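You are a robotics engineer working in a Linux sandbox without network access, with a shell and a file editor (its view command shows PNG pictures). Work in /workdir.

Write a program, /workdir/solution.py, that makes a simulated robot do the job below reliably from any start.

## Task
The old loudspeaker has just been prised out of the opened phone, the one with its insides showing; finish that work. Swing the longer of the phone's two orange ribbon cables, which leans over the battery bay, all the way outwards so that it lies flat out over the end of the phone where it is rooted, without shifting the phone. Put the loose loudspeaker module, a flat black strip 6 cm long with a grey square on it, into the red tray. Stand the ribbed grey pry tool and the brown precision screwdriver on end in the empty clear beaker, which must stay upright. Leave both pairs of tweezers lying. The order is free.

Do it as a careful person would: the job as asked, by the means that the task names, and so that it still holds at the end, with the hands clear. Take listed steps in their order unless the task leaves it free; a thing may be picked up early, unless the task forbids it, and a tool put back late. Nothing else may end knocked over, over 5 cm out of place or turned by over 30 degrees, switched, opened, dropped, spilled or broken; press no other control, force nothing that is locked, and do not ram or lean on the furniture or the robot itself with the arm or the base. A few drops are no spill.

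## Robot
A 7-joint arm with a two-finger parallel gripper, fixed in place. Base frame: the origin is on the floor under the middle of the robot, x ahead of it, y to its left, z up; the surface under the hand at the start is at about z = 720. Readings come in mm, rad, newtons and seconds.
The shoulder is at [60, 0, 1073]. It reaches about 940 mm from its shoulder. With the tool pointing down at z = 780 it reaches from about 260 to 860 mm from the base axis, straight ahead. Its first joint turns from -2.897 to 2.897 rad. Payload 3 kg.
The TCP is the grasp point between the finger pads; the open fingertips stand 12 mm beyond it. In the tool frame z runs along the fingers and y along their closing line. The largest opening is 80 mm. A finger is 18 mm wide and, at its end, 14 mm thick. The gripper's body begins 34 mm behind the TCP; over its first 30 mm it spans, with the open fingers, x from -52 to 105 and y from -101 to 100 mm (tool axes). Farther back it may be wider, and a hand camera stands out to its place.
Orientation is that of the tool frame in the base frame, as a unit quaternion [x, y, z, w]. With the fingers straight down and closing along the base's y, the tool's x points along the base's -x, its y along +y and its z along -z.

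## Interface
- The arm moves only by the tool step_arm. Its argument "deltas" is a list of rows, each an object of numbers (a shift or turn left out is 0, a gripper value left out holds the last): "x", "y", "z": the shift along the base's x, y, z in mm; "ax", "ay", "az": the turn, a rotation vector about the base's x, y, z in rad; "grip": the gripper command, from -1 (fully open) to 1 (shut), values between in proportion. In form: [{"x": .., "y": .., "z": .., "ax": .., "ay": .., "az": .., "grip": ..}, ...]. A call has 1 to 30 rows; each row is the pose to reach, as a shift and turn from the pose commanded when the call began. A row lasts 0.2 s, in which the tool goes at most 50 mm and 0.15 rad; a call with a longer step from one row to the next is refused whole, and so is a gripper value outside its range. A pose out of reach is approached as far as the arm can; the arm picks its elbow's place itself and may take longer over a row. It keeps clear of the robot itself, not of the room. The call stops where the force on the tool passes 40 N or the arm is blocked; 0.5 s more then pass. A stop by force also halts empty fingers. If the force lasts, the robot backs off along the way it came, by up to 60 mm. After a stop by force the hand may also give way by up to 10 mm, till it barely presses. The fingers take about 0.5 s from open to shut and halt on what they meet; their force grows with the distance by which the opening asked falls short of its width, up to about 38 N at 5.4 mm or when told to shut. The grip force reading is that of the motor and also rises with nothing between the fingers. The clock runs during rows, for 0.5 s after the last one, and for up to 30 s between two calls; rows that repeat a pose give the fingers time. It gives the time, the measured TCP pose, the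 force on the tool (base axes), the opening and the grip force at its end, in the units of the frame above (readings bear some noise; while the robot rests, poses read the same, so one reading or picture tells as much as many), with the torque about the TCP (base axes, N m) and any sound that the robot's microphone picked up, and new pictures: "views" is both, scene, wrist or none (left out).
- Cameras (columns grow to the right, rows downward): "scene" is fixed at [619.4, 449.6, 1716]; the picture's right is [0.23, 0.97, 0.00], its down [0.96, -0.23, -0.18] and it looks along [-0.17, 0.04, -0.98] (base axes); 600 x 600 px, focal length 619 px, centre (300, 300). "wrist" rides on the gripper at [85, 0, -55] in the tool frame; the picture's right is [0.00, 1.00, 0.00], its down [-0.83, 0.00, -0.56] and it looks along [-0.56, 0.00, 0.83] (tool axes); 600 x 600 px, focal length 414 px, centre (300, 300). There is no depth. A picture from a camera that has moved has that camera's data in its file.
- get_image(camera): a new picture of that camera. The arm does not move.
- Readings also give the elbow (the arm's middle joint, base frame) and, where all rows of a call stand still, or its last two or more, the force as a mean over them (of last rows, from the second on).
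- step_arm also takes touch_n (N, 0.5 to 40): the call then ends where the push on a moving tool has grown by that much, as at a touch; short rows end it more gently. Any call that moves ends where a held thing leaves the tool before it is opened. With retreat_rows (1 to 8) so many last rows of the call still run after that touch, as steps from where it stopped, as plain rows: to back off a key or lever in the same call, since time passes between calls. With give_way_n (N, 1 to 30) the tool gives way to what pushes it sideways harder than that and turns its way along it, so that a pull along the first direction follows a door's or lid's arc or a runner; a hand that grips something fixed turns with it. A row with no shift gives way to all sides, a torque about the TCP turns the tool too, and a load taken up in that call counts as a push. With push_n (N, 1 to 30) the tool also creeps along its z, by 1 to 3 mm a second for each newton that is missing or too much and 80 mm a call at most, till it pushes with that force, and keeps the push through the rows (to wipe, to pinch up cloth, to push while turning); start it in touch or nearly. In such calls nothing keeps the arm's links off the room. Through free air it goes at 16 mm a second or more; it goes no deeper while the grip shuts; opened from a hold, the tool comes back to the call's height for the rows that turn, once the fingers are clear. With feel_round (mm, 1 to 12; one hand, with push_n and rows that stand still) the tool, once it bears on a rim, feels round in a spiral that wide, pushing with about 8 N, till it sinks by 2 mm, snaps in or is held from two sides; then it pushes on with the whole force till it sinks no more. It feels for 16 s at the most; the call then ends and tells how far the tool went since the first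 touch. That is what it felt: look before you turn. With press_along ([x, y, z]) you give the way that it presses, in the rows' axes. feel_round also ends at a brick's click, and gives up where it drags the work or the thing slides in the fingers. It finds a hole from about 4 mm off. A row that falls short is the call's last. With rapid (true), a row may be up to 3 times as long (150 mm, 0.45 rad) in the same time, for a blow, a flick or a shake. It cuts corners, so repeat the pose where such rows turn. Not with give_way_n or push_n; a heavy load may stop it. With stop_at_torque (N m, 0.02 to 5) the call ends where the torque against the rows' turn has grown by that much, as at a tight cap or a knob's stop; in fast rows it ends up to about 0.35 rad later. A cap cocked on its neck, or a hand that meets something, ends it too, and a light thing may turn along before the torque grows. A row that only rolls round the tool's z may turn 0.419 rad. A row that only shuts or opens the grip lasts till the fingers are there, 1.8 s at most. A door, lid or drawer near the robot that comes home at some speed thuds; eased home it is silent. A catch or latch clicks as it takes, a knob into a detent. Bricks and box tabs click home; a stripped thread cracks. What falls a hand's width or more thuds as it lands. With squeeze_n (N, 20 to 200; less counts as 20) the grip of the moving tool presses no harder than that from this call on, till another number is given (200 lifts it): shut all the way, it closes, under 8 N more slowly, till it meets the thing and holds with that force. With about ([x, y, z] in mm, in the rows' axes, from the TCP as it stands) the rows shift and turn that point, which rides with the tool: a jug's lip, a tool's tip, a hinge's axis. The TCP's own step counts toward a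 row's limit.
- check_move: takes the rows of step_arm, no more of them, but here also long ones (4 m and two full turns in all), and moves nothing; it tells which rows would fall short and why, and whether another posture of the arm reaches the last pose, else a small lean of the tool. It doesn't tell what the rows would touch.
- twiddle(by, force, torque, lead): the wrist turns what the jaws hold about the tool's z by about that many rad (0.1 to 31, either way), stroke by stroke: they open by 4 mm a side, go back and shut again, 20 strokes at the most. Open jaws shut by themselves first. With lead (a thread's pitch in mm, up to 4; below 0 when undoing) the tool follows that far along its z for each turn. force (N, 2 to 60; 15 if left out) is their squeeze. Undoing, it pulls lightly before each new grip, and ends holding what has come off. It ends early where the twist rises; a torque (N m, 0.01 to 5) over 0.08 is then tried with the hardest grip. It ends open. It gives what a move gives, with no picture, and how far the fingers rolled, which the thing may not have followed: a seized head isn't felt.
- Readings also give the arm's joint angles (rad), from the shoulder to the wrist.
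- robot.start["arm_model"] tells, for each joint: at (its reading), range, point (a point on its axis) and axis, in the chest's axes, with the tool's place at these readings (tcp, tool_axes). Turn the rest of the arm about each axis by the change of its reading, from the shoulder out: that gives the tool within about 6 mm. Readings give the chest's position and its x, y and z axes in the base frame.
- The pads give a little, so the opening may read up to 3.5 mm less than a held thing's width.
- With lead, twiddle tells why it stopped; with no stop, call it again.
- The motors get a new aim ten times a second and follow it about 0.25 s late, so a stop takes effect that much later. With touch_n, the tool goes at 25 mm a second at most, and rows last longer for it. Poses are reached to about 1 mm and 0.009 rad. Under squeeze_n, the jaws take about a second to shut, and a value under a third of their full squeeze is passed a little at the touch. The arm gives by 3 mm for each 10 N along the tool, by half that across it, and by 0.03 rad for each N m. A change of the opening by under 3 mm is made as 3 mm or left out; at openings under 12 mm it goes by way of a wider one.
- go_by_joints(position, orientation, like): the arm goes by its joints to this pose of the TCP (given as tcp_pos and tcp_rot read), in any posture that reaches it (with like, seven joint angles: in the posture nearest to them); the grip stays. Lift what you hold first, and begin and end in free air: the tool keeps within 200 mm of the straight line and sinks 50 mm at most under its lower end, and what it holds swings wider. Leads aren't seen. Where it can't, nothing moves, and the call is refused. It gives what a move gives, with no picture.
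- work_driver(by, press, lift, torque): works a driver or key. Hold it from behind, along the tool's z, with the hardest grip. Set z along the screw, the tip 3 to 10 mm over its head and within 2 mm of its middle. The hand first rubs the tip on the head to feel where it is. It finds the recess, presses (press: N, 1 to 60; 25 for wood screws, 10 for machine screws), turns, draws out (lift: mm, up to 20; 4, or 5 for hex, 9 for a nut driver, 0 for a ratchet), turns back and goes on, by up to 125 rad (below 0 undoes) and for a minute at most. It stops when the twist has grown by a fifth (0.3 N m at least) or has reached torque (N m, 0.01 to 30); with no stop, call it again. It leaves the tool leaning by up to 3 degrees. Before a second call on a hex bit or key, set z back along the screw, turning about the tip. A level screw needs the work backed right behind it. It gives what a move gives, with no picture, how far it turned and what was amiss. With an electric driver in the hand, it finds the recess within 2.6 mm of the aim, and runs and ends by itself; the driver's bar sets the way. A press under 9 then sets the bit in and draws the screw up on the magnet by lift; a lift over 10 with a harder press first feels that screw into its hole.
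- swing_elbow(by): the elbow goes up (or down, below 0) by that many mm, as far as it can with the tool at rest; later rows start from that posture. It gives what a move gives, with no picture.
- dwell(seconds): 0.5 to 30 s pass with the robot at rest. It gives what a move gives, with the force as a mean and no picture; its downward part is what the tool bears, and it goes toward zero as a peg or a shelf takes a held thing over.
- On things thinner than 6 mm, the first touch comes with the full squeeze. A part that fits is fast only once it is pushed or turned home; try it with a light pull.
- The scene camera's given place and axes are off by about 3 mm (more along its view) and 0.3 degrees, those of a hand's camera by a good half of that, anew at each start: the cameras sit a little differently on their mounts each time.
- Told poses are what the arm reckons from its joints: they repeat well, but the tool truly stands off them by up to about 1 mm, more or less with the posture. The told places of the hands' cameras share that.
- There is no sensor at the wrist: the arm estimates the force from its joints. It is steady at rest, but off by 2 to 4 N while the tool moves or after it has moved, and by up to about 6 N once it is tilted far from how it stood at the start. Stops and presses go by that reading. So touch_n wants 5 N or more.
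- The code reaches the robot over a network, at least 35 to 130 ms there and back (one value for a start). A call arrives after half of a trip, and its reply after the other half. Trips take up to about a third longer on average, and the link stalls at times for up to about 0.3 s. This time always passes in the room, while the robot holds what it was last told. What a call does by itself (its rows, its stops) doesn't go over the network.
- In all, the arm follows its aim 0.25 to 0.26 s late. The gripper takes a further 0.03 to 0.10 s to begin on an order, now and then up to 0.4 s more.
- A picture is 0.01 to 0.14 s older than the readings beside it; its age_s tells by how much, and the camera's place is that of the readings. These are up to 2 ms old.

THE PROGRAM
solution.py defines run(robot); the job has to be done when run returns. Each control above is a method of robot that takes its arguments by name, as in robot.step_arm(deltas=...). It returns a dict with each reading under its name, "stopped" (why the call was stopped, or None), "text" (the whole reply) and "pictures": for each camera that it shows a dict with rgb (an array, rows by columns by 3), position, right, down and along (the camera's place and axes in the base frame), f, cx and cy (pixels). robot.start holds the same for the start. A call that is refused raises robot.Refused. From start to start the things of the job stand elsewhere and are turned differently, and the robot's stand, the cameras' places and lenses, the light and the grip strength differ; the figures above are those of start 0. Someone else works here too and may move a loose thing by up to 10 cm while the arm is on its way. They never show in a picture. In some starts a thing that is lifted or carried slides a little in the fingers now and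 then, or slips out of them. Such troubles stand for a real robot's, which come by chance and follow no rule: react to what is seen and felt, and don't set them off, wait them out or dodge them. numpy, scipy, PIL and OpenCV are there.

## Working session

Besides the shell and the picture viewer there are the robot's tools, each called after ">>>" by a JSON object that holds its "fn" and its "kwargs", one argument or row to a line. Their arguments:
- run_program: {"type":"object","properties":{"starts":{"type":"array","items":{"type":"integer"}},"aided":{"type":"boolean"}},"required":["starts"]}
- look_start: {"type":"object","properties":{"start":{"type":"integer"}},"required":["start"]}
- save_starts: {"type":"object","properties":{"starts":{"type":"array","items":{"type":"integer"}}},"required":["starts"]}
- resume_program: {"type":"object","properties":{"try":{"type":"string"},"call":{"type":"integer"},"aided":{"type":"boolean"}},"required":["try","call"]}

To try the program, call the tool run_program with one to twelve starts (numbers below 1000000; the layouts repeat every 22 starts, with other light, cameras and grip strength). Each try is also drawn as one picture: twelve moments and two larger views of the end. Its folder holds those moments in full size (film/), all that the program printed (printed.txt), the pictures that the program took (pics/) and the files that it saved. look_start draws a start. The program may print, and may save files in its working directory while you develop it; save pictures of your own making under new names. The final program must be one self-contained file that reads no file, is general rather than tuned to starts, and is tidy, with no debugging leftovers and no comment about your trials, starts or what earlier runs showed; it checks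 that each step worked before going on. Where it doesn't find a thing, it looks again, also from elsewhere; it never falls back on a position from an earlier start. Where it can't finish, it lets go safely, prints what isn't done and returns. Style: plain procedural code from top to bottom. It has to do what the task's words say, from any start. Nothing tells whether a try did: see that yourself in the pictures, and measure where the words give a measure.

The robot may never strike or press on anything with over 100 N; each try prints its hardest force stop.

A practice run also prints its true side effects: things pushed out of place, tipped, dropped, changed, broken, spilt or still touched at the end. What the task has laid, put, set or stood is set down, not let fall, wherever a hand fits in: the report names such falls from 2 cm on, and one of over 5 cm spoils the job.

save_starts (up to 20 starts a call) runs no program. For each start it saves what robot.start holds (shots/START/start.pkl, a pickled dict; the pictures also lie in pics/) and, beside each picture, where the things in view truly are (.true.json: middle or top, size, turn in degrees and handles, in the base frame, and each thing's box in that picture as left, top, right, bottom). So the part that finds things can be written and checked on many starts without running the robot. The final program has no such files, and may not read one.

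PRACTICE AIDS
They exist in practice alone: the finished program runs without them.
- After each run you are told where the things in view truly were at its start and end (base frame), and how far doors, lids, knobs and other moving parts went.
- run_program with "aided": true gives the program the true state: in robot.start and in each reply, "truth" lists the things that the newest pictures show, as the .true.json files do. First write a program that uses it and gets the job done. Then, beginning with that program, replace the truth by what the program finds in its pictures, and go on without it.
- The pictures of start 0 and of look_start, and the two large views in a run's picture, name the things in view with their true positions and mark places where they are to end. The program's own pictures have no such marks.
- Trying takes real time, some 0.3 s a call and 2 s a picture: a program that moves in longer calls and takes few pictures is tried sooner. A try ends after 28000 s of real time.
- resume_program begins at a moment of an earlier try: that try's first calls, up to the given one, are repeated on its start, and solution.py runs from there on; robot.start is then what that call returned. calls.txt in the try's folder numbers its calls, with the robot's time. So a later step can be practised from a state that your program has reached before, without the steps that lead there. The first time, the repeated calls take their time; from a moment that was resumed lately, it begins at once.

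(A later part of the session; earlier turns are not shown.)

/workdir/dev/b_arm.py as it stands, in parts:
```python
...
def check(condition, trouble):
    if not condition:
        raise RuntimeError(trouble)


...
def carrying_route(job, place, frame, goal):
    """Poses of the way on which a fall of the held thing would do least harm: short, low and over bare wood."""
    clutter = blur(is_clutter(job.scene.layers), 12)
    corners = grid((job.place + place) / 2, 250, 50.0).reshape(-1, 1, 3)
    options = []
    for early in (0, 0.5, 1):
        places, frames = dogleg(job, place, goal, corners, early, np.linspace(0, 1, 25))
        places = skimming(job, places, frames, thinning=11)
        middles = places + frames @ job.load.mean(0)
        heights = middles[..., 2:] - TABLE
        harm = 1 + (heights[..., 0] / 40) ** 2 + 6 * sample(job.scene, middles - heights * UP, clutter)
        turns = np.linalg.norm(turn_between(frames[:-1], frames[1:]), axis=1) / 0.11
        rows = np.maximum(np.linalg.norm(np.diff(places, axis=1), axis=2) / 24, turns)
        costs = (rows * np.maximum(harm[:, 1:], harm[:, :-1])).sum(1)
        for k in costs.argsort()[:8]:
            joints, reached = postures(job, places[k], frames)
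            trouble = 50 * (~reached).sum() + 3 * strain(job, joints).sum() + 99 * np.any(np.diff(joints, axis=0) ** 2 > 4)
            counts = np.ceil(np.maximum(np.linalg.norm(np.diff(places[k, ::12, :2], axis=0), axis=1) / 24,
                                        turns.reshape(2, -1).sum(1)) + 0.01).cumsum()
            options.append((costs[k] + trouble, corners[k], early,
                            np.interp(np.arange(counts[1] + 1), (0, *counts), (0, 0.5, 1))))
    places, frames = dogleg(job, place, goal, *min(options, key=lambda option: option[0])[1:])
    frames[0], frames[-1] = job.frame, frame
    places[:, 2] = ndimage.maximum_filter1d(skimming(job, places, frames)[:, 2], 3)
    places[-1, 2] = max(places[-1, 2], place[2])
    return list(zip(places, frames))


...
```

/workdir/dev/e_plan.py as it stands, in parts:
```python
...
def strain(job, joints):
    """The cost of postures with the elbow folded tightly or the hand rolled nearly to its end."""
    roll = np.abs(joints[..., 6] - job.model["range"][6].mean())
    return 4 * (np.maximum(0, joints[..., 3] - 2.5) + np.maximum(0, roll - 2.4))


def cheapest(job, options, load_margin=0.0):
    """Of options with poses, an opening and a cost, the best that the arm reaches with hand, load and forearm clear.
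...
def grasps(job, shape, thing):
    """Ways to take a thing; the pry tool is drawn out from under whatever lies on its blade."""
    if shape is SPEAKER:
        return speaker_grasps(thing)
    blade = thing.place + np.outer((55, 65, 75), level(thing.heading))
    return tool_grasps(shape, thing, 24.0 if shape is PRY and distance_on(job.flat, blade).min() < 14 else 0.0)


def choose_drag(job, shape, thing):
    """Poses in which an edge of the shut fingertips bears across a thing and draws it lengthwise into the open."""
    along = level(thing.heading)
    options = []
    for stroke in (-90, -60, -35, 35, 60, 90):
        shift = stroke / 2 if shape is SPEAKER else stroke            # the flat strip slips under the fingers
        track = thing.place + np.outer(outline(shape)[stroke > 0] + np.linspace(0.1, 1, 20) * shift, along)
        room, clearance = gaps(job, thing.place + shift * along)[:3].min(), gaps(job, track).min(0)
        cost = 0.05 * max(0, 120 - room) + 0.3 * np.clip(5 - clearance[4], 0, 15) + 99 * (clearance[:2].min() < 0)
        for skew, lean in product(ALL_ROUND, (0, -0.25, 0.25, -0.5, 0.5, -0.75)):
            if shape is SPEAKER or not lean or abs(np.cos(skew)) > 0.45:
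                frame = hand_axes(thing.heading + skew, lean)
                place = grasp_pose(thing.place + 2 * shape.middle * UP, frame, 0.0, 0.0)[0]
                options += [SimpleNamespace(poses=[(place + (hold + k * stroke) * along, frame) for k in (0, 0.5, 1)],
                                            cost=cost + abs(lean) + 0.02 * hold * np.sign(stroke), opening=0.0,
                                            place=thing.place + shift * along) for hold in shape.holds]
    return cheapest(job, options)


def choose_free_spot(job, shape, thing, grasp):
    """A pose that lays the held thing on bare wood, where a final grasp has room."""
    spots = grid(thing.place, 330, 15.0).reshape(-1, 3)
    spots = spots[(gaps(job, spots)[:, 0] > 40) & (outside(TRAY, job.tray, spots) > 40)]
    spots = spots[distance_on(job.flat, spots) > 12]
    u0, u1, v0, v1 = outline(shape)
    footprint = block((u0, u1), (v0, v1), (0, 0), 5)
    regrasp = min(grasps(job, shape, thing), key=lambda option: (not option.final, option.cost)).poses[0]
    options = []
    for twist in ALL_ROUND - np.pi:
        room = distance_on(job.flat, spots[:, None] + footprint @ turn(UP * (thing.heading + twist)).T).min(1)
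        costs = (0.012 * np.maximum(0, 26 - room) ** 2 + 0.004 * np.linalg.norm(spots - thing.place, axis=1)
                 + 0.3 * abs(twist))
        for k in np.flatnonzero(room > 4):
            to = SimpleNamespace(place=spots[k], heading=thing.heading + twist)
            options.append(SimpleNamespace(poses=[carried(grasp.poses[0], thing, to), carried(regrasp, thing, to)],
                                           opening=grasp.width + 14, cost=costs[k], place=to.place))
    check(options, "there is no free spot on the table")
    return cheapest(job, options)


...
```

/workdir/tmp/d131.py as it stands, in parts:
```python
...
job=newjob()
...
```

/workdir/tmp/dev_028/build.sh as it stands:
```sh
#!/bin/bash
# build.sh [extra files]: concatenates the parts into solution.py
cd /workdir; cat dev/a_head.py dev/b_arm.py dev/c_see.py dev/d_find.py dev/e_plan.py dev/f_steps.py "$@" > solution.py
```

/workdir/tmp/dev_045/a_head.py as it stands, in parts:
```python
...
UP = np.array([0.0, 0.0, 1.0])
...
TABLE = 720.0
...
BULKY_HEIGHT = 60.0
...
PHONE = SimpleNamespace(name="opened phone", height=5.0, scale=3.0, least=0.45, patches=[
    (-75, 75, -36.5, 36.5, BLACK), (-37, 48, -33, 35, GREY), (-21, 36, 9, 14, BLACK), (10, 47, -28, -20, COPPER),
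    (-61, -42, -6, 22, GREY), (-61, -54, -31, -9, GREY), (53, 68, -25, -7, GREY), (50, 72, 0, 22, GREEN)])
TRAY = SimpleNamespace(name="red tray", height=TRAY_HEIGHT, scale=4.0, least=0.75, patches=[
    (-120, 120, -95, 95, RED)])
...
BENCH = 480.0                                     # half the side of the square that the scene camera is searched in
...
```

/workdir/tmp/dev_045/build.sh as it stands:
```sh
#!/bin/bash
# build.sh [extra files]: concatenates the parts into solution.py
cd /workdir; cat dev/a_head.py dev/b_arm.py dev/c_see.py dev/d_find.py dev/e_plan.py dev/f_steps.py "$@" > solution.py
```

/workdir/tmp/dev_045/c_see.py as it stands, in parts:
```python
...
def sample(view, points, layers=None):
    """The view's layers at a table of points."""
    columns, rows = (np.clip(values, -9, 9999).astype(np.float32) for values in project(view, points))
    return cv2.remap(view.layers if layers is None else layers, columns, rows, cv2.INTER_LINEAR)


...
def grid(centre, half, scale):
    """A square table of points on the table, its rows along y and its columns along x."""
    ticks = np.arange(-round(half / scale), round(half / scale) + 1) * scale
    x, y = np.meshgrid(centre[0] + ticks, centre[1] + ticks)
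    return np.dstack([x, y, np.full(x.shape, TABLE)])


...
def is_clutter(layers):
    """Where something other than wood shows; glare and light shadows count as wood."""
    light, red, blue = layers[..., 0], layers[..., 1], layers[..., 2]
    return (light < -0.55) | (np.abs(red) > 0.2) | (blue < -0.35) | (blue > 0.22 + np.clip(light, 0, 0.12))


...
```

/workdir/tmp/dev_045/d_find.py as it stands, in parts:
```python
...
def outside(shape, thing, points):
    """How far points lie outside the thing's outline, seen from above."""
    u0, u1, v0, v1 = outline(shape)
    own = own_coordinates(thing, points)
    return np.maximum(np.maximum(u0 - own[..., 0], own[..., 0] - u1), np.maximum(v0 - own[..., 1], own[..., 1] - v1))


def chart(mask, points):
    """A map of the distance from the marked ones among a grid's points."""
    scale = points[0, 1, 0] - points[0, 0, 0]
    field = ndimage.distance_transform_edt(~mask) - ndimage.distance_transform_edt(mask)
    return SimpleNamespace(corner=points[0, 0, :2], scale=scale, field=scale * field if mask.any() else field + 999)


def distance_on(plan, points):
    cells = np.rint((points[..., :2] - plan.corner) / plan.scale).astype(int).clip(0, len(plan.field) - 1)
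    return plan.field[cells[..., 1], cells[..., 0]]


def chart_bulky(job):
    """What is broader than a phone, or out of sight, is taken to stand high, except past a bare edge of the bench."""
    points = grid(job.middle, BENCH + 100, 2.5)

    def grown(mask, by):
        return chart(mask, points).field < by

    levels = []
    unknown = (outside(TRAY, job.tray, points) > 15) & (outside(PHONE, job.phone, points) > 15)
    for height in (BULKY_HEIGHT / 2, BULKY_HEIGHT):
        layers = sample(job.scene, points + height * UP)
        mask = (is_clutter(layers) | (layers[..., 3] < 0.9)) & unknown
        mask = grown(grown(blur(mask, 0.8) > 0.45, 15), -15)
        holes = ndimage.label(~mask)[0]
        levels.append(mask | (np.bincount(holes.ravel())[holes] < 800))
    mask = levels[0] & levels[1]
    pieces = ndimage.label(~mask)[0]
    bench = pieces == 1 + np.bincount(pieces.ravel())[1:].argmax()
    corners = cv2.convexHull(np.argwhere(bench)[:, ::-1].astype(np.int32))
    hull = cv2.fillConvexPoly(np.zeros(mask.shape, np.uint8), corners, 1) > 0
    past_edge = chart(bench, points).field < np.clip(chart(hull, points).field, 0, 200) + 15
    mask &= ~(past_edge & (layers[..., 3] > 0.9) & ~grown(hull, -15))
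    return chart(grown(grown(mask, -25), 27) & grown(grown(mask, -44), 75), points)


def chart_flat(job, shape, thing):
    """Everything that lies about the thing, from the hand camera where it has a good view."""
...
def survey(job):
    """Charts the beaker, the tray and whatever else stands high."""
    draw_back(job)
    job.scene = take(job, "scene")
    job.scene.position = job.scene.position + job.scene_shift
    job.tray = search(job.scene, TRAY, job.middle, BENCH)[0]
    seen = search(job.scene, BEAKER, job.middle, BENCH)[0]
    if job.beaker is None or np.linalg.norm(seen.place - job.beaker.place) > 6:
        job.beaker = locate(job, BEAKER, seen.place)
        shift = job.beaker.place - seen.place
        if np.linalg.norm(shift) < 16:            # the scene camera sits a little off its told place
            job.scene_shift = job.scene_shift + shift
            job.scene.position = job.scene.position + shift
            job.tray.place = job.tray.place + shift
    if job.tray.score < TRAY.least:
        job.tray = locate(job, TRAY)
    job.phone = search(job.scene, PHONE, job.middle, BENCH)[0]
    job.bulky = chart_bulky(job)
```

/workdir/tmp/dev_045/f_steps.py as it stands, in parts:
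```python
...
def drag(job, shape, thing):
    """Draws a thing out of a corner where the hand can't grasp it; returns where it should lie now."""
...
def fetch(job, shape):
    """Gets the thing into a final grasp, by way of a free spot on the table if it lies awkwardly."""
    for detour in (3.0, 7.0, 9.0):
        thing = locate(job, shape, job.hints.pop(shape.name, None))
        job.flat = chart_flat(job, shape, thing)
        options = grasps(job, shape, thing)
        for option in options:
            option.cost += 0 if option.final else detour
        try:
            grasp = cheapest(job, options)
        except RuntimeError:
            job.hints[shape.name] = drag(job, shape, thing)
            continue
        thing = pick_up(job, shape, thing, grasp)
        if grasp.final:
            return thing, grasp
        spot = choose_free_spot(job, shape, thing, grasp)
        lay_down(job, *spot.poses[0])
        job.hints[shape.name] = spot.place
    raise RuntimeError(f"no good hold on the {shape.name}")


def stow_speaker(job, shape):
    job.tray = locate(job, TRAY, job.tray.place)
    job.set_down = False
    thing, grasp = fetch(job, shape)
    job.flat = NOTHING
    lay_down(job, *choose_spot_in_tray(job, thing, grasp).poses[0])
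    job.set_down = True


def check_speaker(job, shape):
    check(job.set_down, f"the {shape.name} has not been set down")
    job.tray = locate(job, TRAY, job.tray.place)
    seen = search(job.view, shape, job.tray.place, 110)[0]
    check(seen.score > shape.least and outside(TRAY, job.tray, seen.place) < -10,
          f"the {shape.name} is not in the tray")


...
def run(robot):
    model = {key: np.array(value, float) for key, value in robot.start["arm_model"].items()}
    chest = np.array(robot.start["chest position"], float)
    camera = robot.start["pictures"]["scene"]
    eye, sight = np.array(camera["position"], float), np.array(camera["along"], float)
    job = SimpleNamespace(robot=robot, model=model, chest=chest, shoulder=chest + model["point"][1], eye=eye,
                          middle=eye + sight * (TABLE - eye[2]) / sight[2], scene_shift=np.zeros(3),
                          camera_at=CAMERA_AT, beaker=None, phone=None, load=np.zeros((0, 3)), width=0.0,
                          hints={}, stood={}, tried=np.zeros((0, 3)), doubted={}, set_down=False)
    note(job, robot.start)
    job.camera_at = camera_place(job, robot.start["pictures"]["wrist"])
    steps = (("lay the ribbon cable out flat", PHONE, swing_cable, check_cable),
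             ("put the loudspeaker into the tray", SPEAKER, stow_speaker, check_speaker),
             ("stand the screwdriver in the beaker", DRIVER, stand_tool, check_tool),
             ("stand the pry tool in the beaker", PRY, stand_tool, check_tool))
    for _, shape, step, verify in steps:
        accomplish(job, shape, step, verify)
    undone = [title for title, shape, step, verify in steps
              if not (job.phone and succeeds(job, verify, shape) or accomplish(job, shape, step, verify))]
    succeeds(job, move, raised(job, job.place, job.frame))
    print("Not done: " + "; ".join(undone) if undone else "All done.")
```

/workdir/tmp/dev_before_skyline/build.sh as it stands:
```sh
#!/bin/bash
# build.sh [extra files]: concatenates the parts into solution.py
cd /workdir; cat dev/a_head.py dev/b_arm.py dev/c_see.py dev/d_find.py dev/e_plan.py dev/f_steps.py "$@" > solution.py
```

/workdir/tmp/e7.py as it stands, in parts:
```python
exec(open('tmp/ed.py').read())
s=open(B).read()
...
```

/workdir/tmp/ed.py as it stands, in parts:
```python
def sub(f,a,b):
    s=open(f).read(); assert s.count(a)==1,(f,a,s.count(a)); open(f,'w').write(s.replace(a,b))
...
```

```bash
cd /workdir; cat tmp/d131.py; echo ------; cat tmp/bulk_eval.py; echo ------; cat tmp/plan.py; echo -----; cat tmp/routes3.py
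```

```text
exec(open('tmp/lib.py').read())
run='045_start131'
job=newjob()
st=pickle.load(open('shots/21/start.pkl','rb')); job.model={k:np.array(v,float) for k,v in st['arm_model'].items()}; job.chest=np.array(st['chest position'],float)
job.scene=saved(job,run,'061_scene'); 
job.tray=search(job.scene,TRAY,job.middle,BENCH)[0]; job.phone=search(job.scene,PHONE,job.middle,BENCH)[0]; job.beaker=search(job.scene,BEAKER,job.middle,BENCH)[0]
sh=np.array([680,574,720.])-job.beaker.place; print(sh); job.scene.position=job.scene.position+sh; job.tray.place+=sh; job.beaker.place+=sh
job.bulky=chart_bulky(job)
job.view=saved(job,run,'064_wrist',44.)
im=cv2.resize(cv2.imread(f'runs/{run}/pics/061_scene.png'),None,fx=1.5,fy=1.5)
g=grid(job.middle,580,2.5).reshape(-1,3); d=distance_on(job.bulky,g); g=g[np.abs(d)<3]
for c,r in zip(*project(job.scene,g+45*UP)): cv2.circle(im,(int(1.5*c),int(1.5*r)),1,(0,255,255),-1)
cv2.imwrite('tmp/a.png',im)
for shape,at in ((DRIVER,(489,694)),(PRY,(451,735))):
    thing=search(job.view,shape,np.array([*at,720.]),130)[0]; job.flat=chart_flat(job,shape,thing)
    for job.attempt in range(4):
        job.tried=np.zeros((0,3))
        try:
            o=cheapest(job,grasps(job,shape,thing)); print(shape.name,job.attempt,o.cost,o.final,np.min([gaps(job,p+hand_shape(o.opening)@f.T).min(0) for p,f in o.poses],0),o.poses[0][1][:,2]); break
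        except RuntimeError as e: print(shape.name,job.attempt,e)
------
exec(open('tmp/lib.py').read())
import inspect
D=pickle.load(open('tmp/bulk.pkl','rb'))
src=open('dev/d_find.py').read(); src=src[src.index('def chart_bulky'):src.index('def chart_flat')]
old='grown(grown(blur(mask, 0.8) > 0.45, 15), -15)'
variants=eval(sys.argv[1])
fs=[]
for v in variants:
    g=dict(globals()); exec(src.replace(old,v) if v else src,g); fs.append(g['chart_bulky'])
u,v=np.meshgrid(np.arange(-420,-60,2.),np.arange(-120,330,2.),indexing='ij'); own=np.dstack([u,v,0*u])
M=[[] for f in fs]; avg=0
for d in D:
    job=newjob(); job.scene=saved(job,d['run'],'002_scene'); job.tray,job.phone=d['tray'],d['phone']
    pts=job.phone.place+own@turn(UP*job.phone.heading).T
    avg=avg+sample(job.scene,pts+UP*5,cv2.imread(f"runs/{d['run']}/pics/002_scene.png").astype(np.float32))/len(D)
    for m,f in zip(M,fs): m.append(distance_on(f(job),pts))
M=np.array(M); np.save('tmp/bulkM.npy',M.astype(np.float16))
ims=[]
for m in M:
    im=cv2.resize(avg.astype(np.uint8),None,fx=2,fy=2); fr=cv2.resize((m<0).mean(0),None,fx=2,fy=2)
    for th,col in ((0.005,(0,0,255)),(0.05,(0,255,255)),(0.5,(0,255,0)),(0.95,(255,255,0)),(0.995,(255,0,0))):
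        cs,_=cv2.findContours((fr>th).astype(np.uint8),cv2.RETR_LIST,cv2.CHAIN_APPROX_NONE); cv2.drawContours(im,cs,-1,col,1)
    ims.append(im)
while len(ims)%4: ims.append(0*im)
cv2.imwrite('tmp/a.png',np.vstack([np.hstack(ims[i:i+4]) for i in range(0,len(ims),4)]))
------
import sys,time; sys.path.insert(0,'tmp'); sys.path.insert(0,'.')
from data import *
import solution as S, cv2
from types import SimpleNamespace as NS
np.set_printoptions(precision=0,suppress=True,linewidth=200)
def th(P,k): return NS(place=P[k][0]*[1,1,0]+[0,0,720],heading=P[k][1])
def mk(st,P):
    model={k:np.array(v,float) for k,v in st['arm_model'].items()}; chest=np.array(st['chest position'],float)
    v=S.read_picture(None,st['pictures']['scene'],'scene'); c=v.position+v.along*(S.TABLE-v.position[2])/v.along[2]
    job=NS(model=model,chest=chest,shoulder=chest+model['point'][1],middle=c,load=np.zeros((0,3)),width=0,tried=np.zeros((0,3)),stood={},scene=v,view=v,attempt=0)
    S.note(job,st)
    sp=S.search(v,S.SPEAKER,th(P,'speaker').place,25)[0]; v.position=v.position+th(P,'speaker').place-sp.place
    job.beaker=th(P,'beaker'); job.tray=th(P,'tray'); job.phone=th(P,'phone'); job.bulky=S.chart_bulky(job)
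    return job
def desc(o,t):
    p,f=o.poses[0]; a=S.level(t.heading)
    return 'c%.1f o%.0f u%.0f fw%.2f roll%.2f cam%+d %s g%s'%(o.total,o.opening,(p-t.place)@a,np.arcsin(f[:,2]@a),f[2,1],np.sign(f[:,0]@a+1e-2),'F' if o.final else 'relay',np.minimum(o.least,99)[[0,1,2,4]])
def G(job,shape,t,d):
    o=S.grasps(job,shape,t)
    for x in o: x.cost+=0 if x.final else d
    return S.cheapest(job,o)
def setload(job,shape,t,g):
    job.origin=g.poses[0]
    u0,u1,v0,v1=S.outline(shape); body=S.block((u0,u1),(v0,v1),(0,2*shape.middle),8)@S.turn(S.UP*t.heading).T
    job.load=(t.place+body-g.poses[0][0])@g.poses[0][1]
if __name__=='__main__':
  for s,st,P in scenes(eval(sys.argv[1])):
    t0=time.time(); job=mk(st,P); out=[]
    C=S.cheapest; last=[None]
    def ch(*a,**k):
        o=last[0]=C(*a,**k); o.least=np.min([S.gaps(job,p+S.hand_shape(o.opening)@f.T).min(0) for p,f in o.poses],0)
        q=S.postures(job,*(np.array([p[i] for p in o.poses]) for i in (0,1)))[0]; o.total=o.cost+S.crowding(o.least)+S.strain(job,q).max()
        if S.strain(job,q).max()>0.3: out.append('[strain %.1f]'%S.strain(job,q).max())
        return o
    S.cheapest=ch
    try:
        ph=th(P,'phone'); job.flat=S.chart_flat(job,S.PHONE,ph); S.choose_sweep(job,ph); o=last[0]
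        out.append('cable c%.1f %s g%s'%(o.total,np.round(o.hand,1).tolist(),np.minimum(o.least,99)[[0,1,2,4]]))
    except RuntimeError as e: out.append('cable FAIL')
    taken=np.zeros((0,3)); gone=[]
    for k,shape in (('speaker',S.SPEAKER),('driver',S.DRIVER),('pry',S.PRY)):
      try:
        t=th(P,k); job.load=np.zeros((0,3)); job.flat=S.chart_flat(job,shape,t)
        pts=S.grid(t.place,390,1.5); m=job.flat.field<0
        for sh,tt in gone: m&=S.outside(sh,tt,pts)>(4 if sh is S.SPEAKER else 1.5)
        job.flat=S.chart(m,pts); gone.append((shape,t))
        g=G(job,shape,t,3); out.append(k[:3]+' '+desc(g,t)); setload(job,shape,t,g)
        if not g.final:
            o=S.choose_free_spot(job,shape,t,g); d=S.turn_between(g.poses[0][1],o.poses[0][1])[2]
            out.append('  spot c%.1f d%s tw%.1f'%(o.total,S.own_coordinates(th(P,'pry'),o.place)[:2],d))
            t=NS(place=o.place,heading=t.heading+d); job.load=np.zeros((0,3)); g=G(job,shape,t,7); out.append('  '+desc(g,t)); setload(job,shape,t,g)
        job.flat=S.NOTHING
        if k=='speaker': o=S.choose_spot_in_tray(job,t,g); out.append('tray c%.1f g%.0f'%(o.total,o.least[1]))
        else:
            p,f=g.poses[0]; down=S.level(t.heading)@f; foot=(t.place+shape.middle*S.UP-p)@f+S.outline(shape)[1]*down
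            o=S.choose_spot_in_beaker(job,foot,down); a=-(o.poses[0][1]@down); a[2]=0; job.stood[k]=np.outer(np.arange(-12,33,4),a/np.linalg.norm(a))
            out.append('in c%.1f drop%d tilt%.2f g%.0f'%(o.total,o.drop,np.arccos(-o.poses[0][1][2,2]),o.least[0]))
      except RuntimeError as e: out.append(k+' FAIL')
    S.cheapest=C
    print(s,' | '.join(out),'%.0fs'%(time.time()-t0),flush=True)
-----
import sys; sys.path.insert(0,'tmp')
from plan import *
import importlib.util
spec=importlib.util.spec_from_file_location('old','tmp/solution_045.py'); O=importlib.util.module_from_spec(spec); spec.loader.exec_module(O)
def hold(job,shape,t,g):
    setload(job,shape,t,g); p,f=g.poses[-1]; job.origin=p,f; job.place,job.frame=p+25*S.UP,f; job.width=job.opening=g.width
    job.joints=S.postures(job,job.place[None],f[None])[0][0]
def drop(job): job.load=np.zeros((0,3)); job.width=0
tot=[]; ims=[]
def show(job,name,place,frame,im):
    res=[]
    for M,col in ((O,(0,0,255)),(S,(0,160,0))):
        t0=time.time(); way=M.route(job,place,frame)[0]; dt=time.time()-t0
        way=S.path([(job.place,job.frame),*way],38.); mid=np.array([p+f@job.load.mean(0) for p,f in way]); h=mid[:,2]-720
        ok=S.postures(job,np.array([p for p,f in way]),np.array([f for p,f in way]))[1]
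        tray=(S.outside(S.TRAY,job.tray,mid)<0)&(h>58)
        res.append((len(way),(h>60).sum(),(h>100).sum(),tray.sum(),(~ok).sum()))
        c,r=S.project(job.scene,mid*[1,1,0]+[0,0,720])
        for x,y,hh in zip(c,r,h): cv2.circle(im,(int(x),int(y)),int(1+hh/45),col,1 if M is O else -1)
    tot.append((name,res)); return '%s %s>%s'%(name,*['/'.join(map(str,r)) for r in res])
for s,st,P in scenes(eval(sys.argv[1])):
    job=mk(st,P); out=[]; gone=[]; im=st['pictures']['scene']['rgb'][...,::-1].copy()
    for k,shape in (('speaker',S.SPEAKER),('driver',S.DRIVER),('pry',S.PRY)):
      try:
        t=th(P,k); drop(job); job.flat=S.chart_flat(job,shape,t)
        pts=S.grid(t.place,390,1.5); m=job.flat.field<0
        for sh,tt in gone: m&=S.outside(sh,tt,pts)>(4 if sh is S.SPEAKER else 1.5)
        job.flat=S.chart(m,pts); gone.append((shape,t))
        g=G(job,shape,t,3); hold(job,shape,t,g)
        if not g.final:
            o=S.choose_free_spot(job,shape,t,g); d=S.turn_between(g.poses[0][1],o.poses[0][1])[2]
            out.append(show(job,'relay',o.poses[0][0]+30*S.UP,o.poses[0][1],im))
            t=NS(place=o.place,heading=t.heading+d); drop(job); g=G(job,shape,t,7); hold(job,shape,t,g)
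        job.flat=S.NOTHING
        if k=='speaker': o=S.choose_spot_in_tray(job,t,g); out.append(show(job,'tray',o.poses[0][0]+30*S.UP,o.poses[0][1],im))
        else:
            p,f=g.poses[0]; down=S.level(t.heading)@f; foot=(t.place+shape.middle*S.UP-p)@f+S.outline(shape)[1]*down
            o=S.choose_spot_in_beaker(job,foot,down); out.append(show(job,k,o.poses[0][0]+45*S.UP,o.poses[0][1],im))
            a=-(o.poses[0][1]@down); a[2]=0; job.stood[k]=np.outer(np.arange(-12,33,4),a/np.linalg.norm(a))
      except RuntimeError as e: out.append(k+' FAIL')
    print(s,' | '.join(out),flush=True); ims.append(cv2.resize(im[50:550,50:550],(450,450),interpolation=cv2.INTER_AREA))
for n in ('tray','relay','driver','pry'): print(n,np.round(np.mean([r for m,r in tot if m==n],0),1).tolist())
while len(ims)%4: ims.append(0*ims[0])
cv2.imwrite(sys.argv[2] if len(sys.argv)>2 else 'tmp/a.png',np.vstack([np.hstack(ims[i:i+4]) for i in range(0,len(ims),4)]))
```

View /workdir/tmp/a.png

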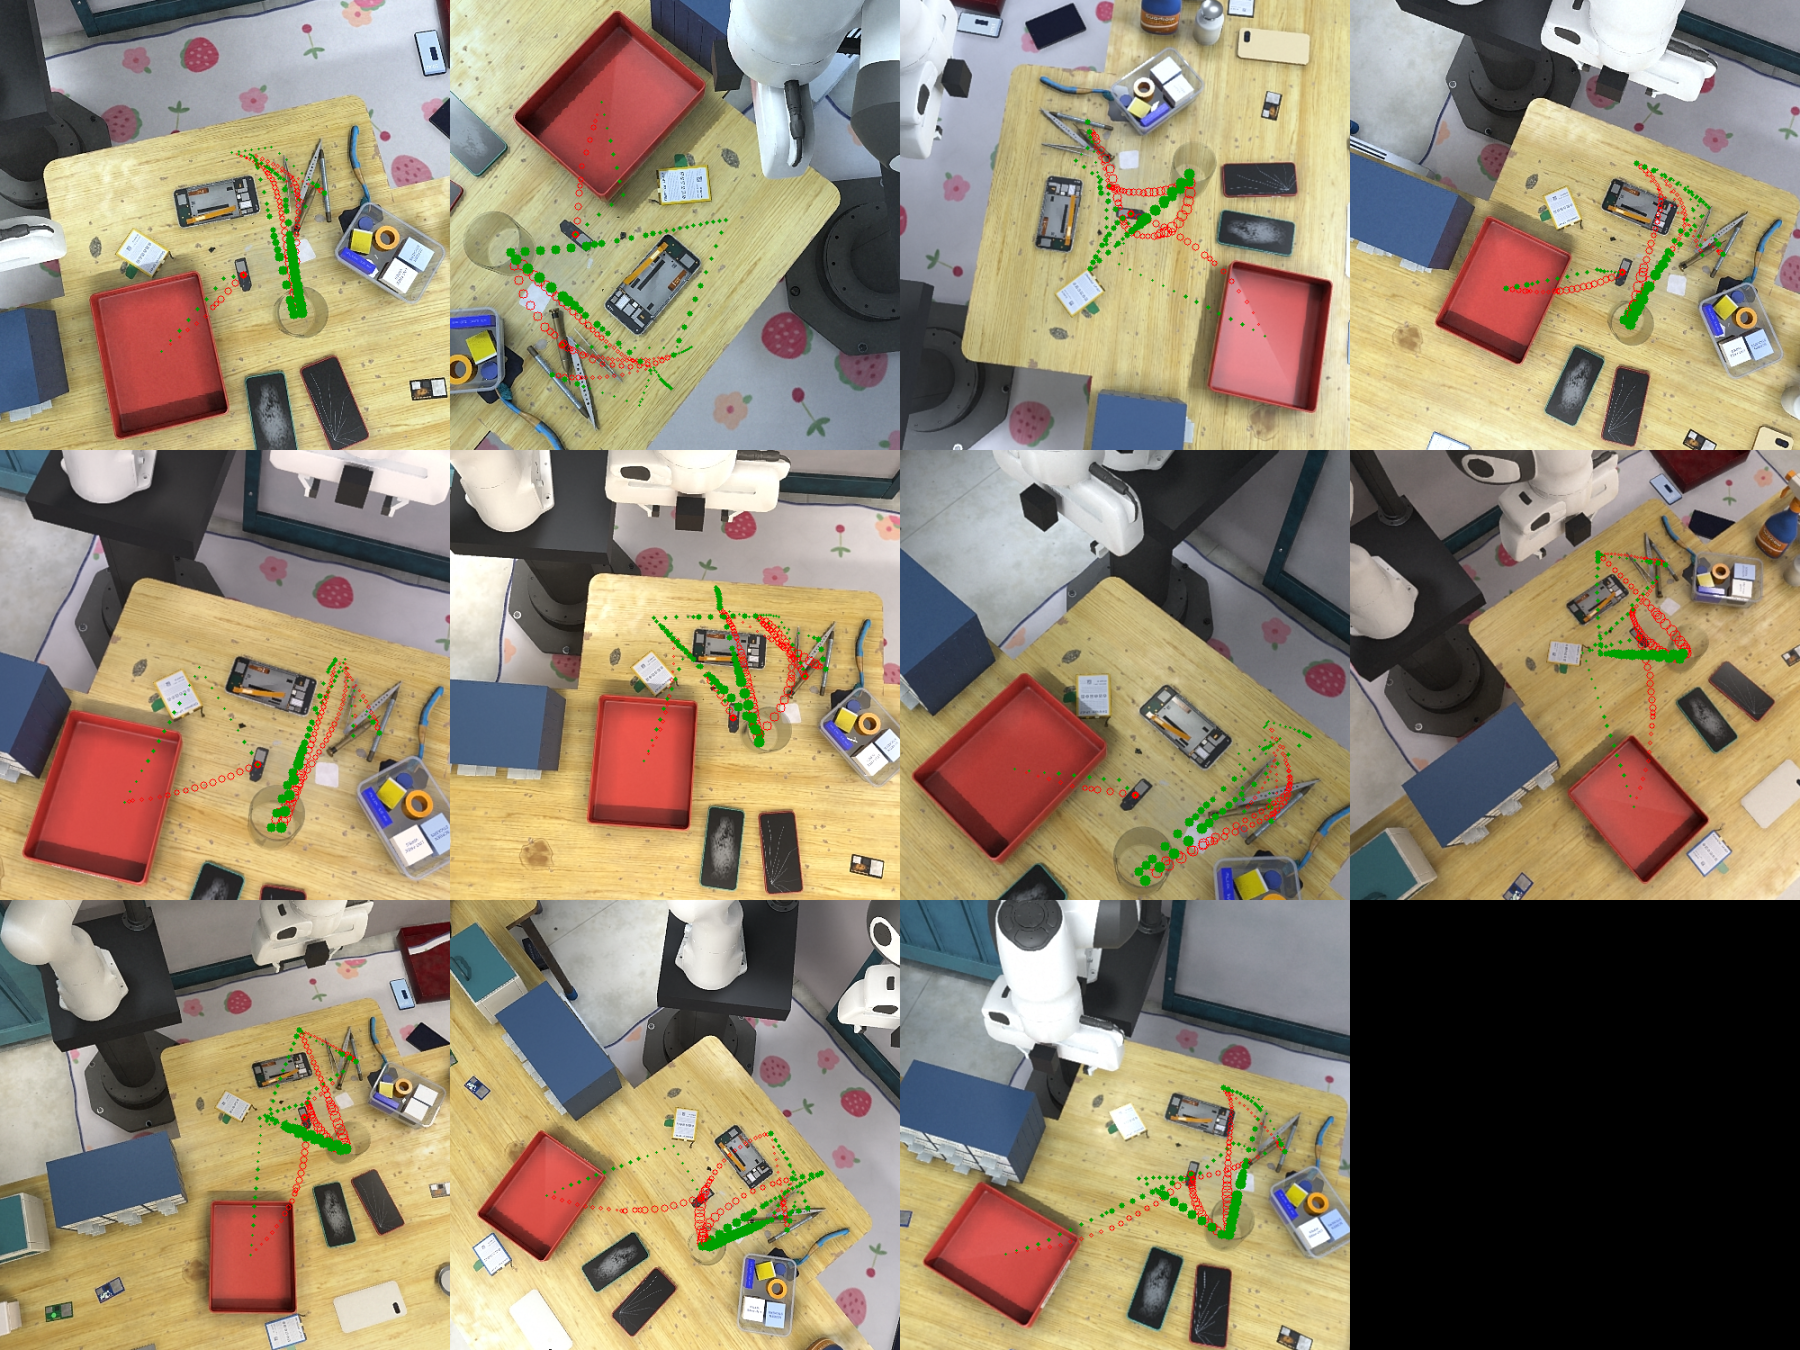

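```bash
cd /workdir; cat > tmp/e50.py <<'EOF'
exec(open('tmp/ed.py').read())
sub(D,'''def chart_bulky(job):
    """What is broader than a phone, or out of sight, is taken to stand high, except past a bare edge of the bench."""
    points = grid(job.middle, BENCH + 100, 2.5)

    def grown(mask, by):
        return chart(mask, points).field < by

    levels = []
    unknown = (outside(TRAY, job.tray, points) > 15) & (outside(PHONE, job.phone, points) > 15)
    for height in (BULKY_HEIGHT / 2, BULKY_HEIGHT):
        layers = sample(job.scene, points + height * UP)
        mask = (is_clutter(layers) | (layers[..., 3] < 0.9)) & unknown
''','''def chart_bench(job, shape, thing):
    """Charts all that is broader than a phone or out of sight, leaving out a thing known to be flat.

    That is where nothing should fall. It is also taken to stand high, except past a bare edge of the bench.
    """
    points = grid(job.middle, BENCH + 100, 2.5)

    def grown(mask, by):
        return chart(mask, points).field < by

    levels = []
    unknown = (outside(TRAY, job.tray, points) > 15) & (outside(PHONE, job.phone, points) > 15)
    for height in (BULKY_HEIGHT / 2, BULKY_HEIGHT):
        layers = sample(job.scene, points + height * UP)
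        behind = points + height * UP + (points + height * UP - job.eye) * height / (job.eye[2] - TABLE - height)
        mask = (is_clutter(layers) | (layers[..., 3] < 0.9)) & unknown & (outside(shape, thing, behind) > 7)
''')
sub(D,'''    mask &= ~(past_edge & (layers[..., 3] > 0.9) & ~grown(hull, -15))
    return chart(grown(grown(mask, -25), 27) & grown(grown(mask, -44), 75), points)
''','''    high = mask & ~(past_edge & (layers[..., 3] > 0.9) & ~grown(hull, -15))
    job.brink, job.bulky = (chart(grown(grown(area, -25), 27) & grown(grown(area, -44), 75), points)
                            for area in (mask, high))
''')
sub(D,'''    job.bulky = chart_bulky(job)''','''    chart_bench(job, PHONE, job.phone)''')
sub(F,'''        job.flat = chart_flat(job, shape, thing)
        options = grasps(job, shape, thing)
        for option in options:
            option.cost += 0 if option.final else detour
        try:
            grasp = cheapest(job, options)
        except RuntimeError:
            job.hints[shape.name] = drag(job, shape, thing)
            continue
''','''        chart_bench(job, shape, thing)
        job.flat = chart_flat(job, shape, thing)
        options = grasps(job, shape, thing)
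        for option in options:
            option.cost += 0 if option.final else detour
        try:
            grasp = cheapest(job, options)
        except RuntimeError:
            if job.attempt < 2 or outside(TRAY, job.tray, thing.place) < 0:
                raise
            job.hints[shape.name] = drag(job, shape, thing)
            continue
''')
sub(F,'''    job.set_down = False
    thing, grasp''','''    thing, grasp''')
sub(F,'''    job.set_down = True
''','')
sub(F,'''    check(job.set_down, f"the {shape.name} has not been set down")
''','')
sub(F,''', doubted={}, set_down=False)''',''', doubted={})''')
sub(E,'''        cost = 0.05 * max(0, 120 - room) + 0.3 * np.clip(5 - clearance[4], 0, 15) + 99 * (clearance[:2].min() < 0)
''','''        blocked = clearance[:2].min() < 0 or distance_on(job.brink, track).min() < 10
        cost = 0.05 * max(0, 120 - room) + 0.3 * np.clip(5 - clearance[4], 0, 15) + 99 * blocked
''')
sub(B,'''        heights = middles[..., 2:] - TABLE
        harm = 1 + (heights[..., 0] / 40) ** 2 + 6 * sample(job.scene, middles - heights * UP, clutter)
''','''        heights = middles[..., 2] - TABLE
        brink = np.clip(1 - distance_on(job.brink, middles) / (50 + 0.4 * heights), 0, 2)
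        harm = 1 + (heights / 40) ** 2 + 6 * sample(job.scene, middles - heights[..., None] * UP, clutter) + 30 * brink
''')
sub(B,'''            trouble = 50 * (~reached).sum() + 3 * strain(job, joints).sum() + 99 * np.any(np.diff(joints, axis=0) ** 2 > 4)
''','''            leaps = np.abs(np.diff(joints, axis=0)).max() > 2
            trouble = 50 * (~reached).sum() + 3 * strain(job, joints).sum() + 99 * leaps
''')
EOF
python3 tmp/e50.py; dev/build.sh
sed -i 's/job.bulky=S.chart_bulky(job)/job.eye=v.position; S.chart_bench(job,S.PHONE,job.phone)/' tmp/plan.py
sed -i "s/job.bulky=chart_bulky(job)/job.eye=job.scene.position; chart_bench(job,PHONE,job.phone)/; s/job.flat=chart_flat(job,shape,thing)/chart_bench(job,shape,thing); job.flat=chart_flat(job,shape,thing)/" tmp/d131.py
python3 tmp/d131.py; (python3 tmp/routes3.py "range(0,11)" tmp/a.png > tmp/ra.txt &  python3 tmp/routes3.py "range(11,22)" tmp/b.png > tmp/rb.txt; wait); cat tmp/ra.txt tmp/rb.txt
```

```text
[-8.47  5.65  0.  ]
screwdriver 0 2.2285000000000004 False [ 57.45 151.81   8.53 -25.     2.19] [ 0.14  0.19 -0.97]
pry tool 0 2.0439000000000003 False [159.78 208.     7.5    7.5   -3.  ] [ 0.58  0.03 -0.81]
0 tray 14/11/5/3/0>10/0/0/0/0 | relay 13/0/0/0/0>9/0/0/0/0 | driver 29/22/18/0/0>26/17/11/0/0 | relay 19/4/0/0/0>16/4/0/0/0 | pry 35/25/17/0/0>31/26/11/0/0
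1 tray 15/13/6/6/0>12/0/0/0/0 | relay 28/10/4/0/0>19/0/0/0/0 | driver 25/24/23/0/0>34/34/14/0/0 | relay 17/7/0/0/0>17/6/0/0/0 | pry 31/21/17/0/0>32/22/13/0/0
2 tray 21/18/11/3/0>19/0/0/0/0 | relay 10/9/0/0/0>8/5/0/0/0 | driver 23/23/21/0/0>21/16/9/0/0 | relay 15/15/12/0/0>15/11/5/0/0 | pry 24/24/22/0/0>24/23/16/0/0
3 tray 25/25/17/10/0>18/4/3/4/0 | relay 16/4/0/0/0>11/0/0/0/0 | driver 29/22/11/0/0>28/18/12/0/0 | relay 20/4/0/0/0>18/5/0/0/0 | pry 29/27/18/0/0>28/28/19/0/0
4 tray 19/18/10/6/0>24/0/0/0/0 | relay 10/3/0/0/0>9/0/0/0/0 | driver 31/19/14/0/0>22/15/9/0/0 | relay 17/5/0/0/0>16/4/0/0/0 | pry 35/26/25/0/0>25/19/11/0/0
5 relay 17/10/7/0/0>11/0/0/0/0 | tray 17/7/0/4/0>14/0/0/2/0 | relay 26/25/17/0/0>25/4/0/0/0 | driver 24/24/20/0/0>35/32/19/0/0 | relay 22/15/12/0/0>16/6/0/0/0 | pry 35/35/28/0/0>33/33/22/0/0
6 tray 14/11/5/3/0>10/0/0/0/0 | relay 15/4/0/0/0>10/0/0/0/0 | driver 28/23/20/0/0>25/19/10/0/0 | relay 20/5/3/0/0>19/7/0/0/0 | pry 31/25/21/0/0>31/28/20/0/0
7 tray 24/22/12/4/0>25/5/0/0/0 | relay 10/9/0/0/0>7/5/0/0/0 | driver 27/27/25/0/0>20/16/9/0/0 | relay 24/9/0/0/0>19/11/0/0/0 | pry 25/25/23/0/0>26/26/12/0/0
8 tray 25/22/13/6/0>20/0/0/0/0 | relay 8/7/0/0/0>8/7/0/0/0 | driver 23/23/21/0/0>21/16/9/0/0 | relay 24/9/0/0/0>19/7/0/0/0 | pry 26/26/21/0/0>26/26/13/0/0
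9 tray 23/21/9/5/0>22/0/0/0/0 | relay 10/7/0/0/0>7/0/0/0/0 | driver 19/19/17/0/0>20/19/9/0/0 | relay 19/8/6/0/0>15/6/0/0/0 | pry 29/29/14/0/0>32/31/17/0/0
10 tray 23/20/6/4/0>21/11/3/0/0 | relay 11/11/7/0/0>11/7/0/0/0 | driver 22/22/21/0/0>20/16/9/0/0 | relay 21/5/0/0/0>18/5/0/0/0 | pry 36/34/21/0/0>32/32/18/0/0
tray [[20.0, 17.1, 8.5, 4.9, 0.0], [17.7, 1.8, 0.5, 0.5, 0.0]]
relay [[17.0, 8.0, 3.0, 0.0, 0.0], [14.0, 4.3, 0.2, 0.0, 0.0]]
driver [[25.5, 22.5, 19.2, 0.0, 0.0], [24.7, 19.8, 10.9, 0.0, 0.0]]
pry [[30.5, 27.0, 20.6, 0.0, 0.0], [29.1, 26.7, 15.6, 0.0, 0.0]]
11 tray 48/48/34/21/0>39/18/0/11/0 | relay 10/3/0/0/0>10/0/0/0/0 | driver 28/19/17/0/0>24/17/11/0/0 | relay 19/5/0/0/0>15/4/0/0/0 | pry 32/22/18/0/0>29/23/15/0/0
12 tray 18/15/7/5/0>13/0/0/0/0 | relay 10/2/0/0/0>10/0/0/0/0 | driver 32/21/20/0/0>22/16/10/0/0 | relay 17/5/0/0/0>15/4/0/0/0 | pry 35/26/24/0/0>25/19/11/0/0
13 tray 44/40/35/20/0>26/6/0/3/0 | relay 10/2/0/0/0>7/0/0/0/0 | driver 20/18/12/0/0>18/14/12/0/0 | relay 15/4/0/0/0>14/4/0/0/0 | pry 48/47/41/0/0>47/45/34/0/0
14 tray 25/21/15/8/0>16/0/0/0/0 | relay 17/4/0/0/0>15/0/0/0/0 | driver 26/24/12/0/0>25/24/13/0/0 | relay 18/4/0/0/0>16/4/0/0/0 | pry 34/33/21/0/0>28/28/15/0/0
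15 tray 11/5/0/3/0>11/0/0/0/0 | relay 11/10/4/0/0>15/6/4/0/0 | driver 30/30/29/0/0>24/17/9/0/0 | relay 11/6/0/0/0>13/4/0/0/0 | pry 27/27/25/0/0>24/23/12/0/0
16 tray 27/21/13/5/0>21/0/0/2/0 | relay 15/14/12/0/0>13/10/3/0/0 | driver 25/25/24/0/0>22/21/9/0/0 | relay 19/5/0/0/0>15/4/0/0/0 | pry 34/33/20/0/0>28/28/15/0/0
17 tray 18/17/8/3/0>18/4/0/3/0 | relay 13/2/0/0/0>11/0/0/0/0 | driver 30/24/19/0/0>28/19/14/0/0 | relay 17/4/0/0/0>15/4/0/0/0 | pry 33/26/20/0/0>30/28/17/0/0
18 tray 24/21/9/6/0>18/0/0/0/0 | relay 18/8/4/0/0>9/0/0/0/0 | driver 25/20/14/0/0>27/18/9/0/0 | relay 24/9/0/0/0>23/8/0/0/0 | pry 24/24/14/0/0>24/23/10/0/0
19 tray 25/19/14/6/0>18/0/0/2/0 | relay 10/3/0/0/0>10/0/0/0/0 | driver 30/19/18/0/0>22/15/9/0/0 | relay 19/5/0/0/0>15/4/0/0/0 | pry 34/25/19/0/0>28/23/14/0/0
20 tray 20/8/0/5/0>17/0/0/3/0 | relay 11/7/0/0/0>10/0/0/0/0 | driver 19/17/11/0/0>19/16/9/0/0 | relay 19/4/0/0/0>16/4/0/0/0 | pry 30/26/25/0/0>34/21/14/0/0
21 tray 34/30/22/14/0>29/18/7/15/0 | relay 16/3/0/0/0>9/0/0/0/0 | driver 27/22/14/0/0>27/18/13/0/0 | relay 19/4/0/0/0>17/4/0/0/0 | pry 30/22/11/0/0>28/21/15/0/0
tray [[26.7, 22.3, 14.3, 8.7, 0.0], [20.5, 4.2, 0.6, 3.5, 0.0]]
relay [[15.4, 5.1, 0.9, 0.0, 0.0], [13.3, 2.9, 0.3, 0.0, 0.0]]
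driver [[26.5, 21.7, 17.3, 0.0, 0.0], [23.5, 17.7, 10.7, 0.0, 0.0]]
pry [[32.8, 28.3, 21.6, 0.0, 0.0], [29.5, 25.6, 15.6, 0.0, 0.0]]
```

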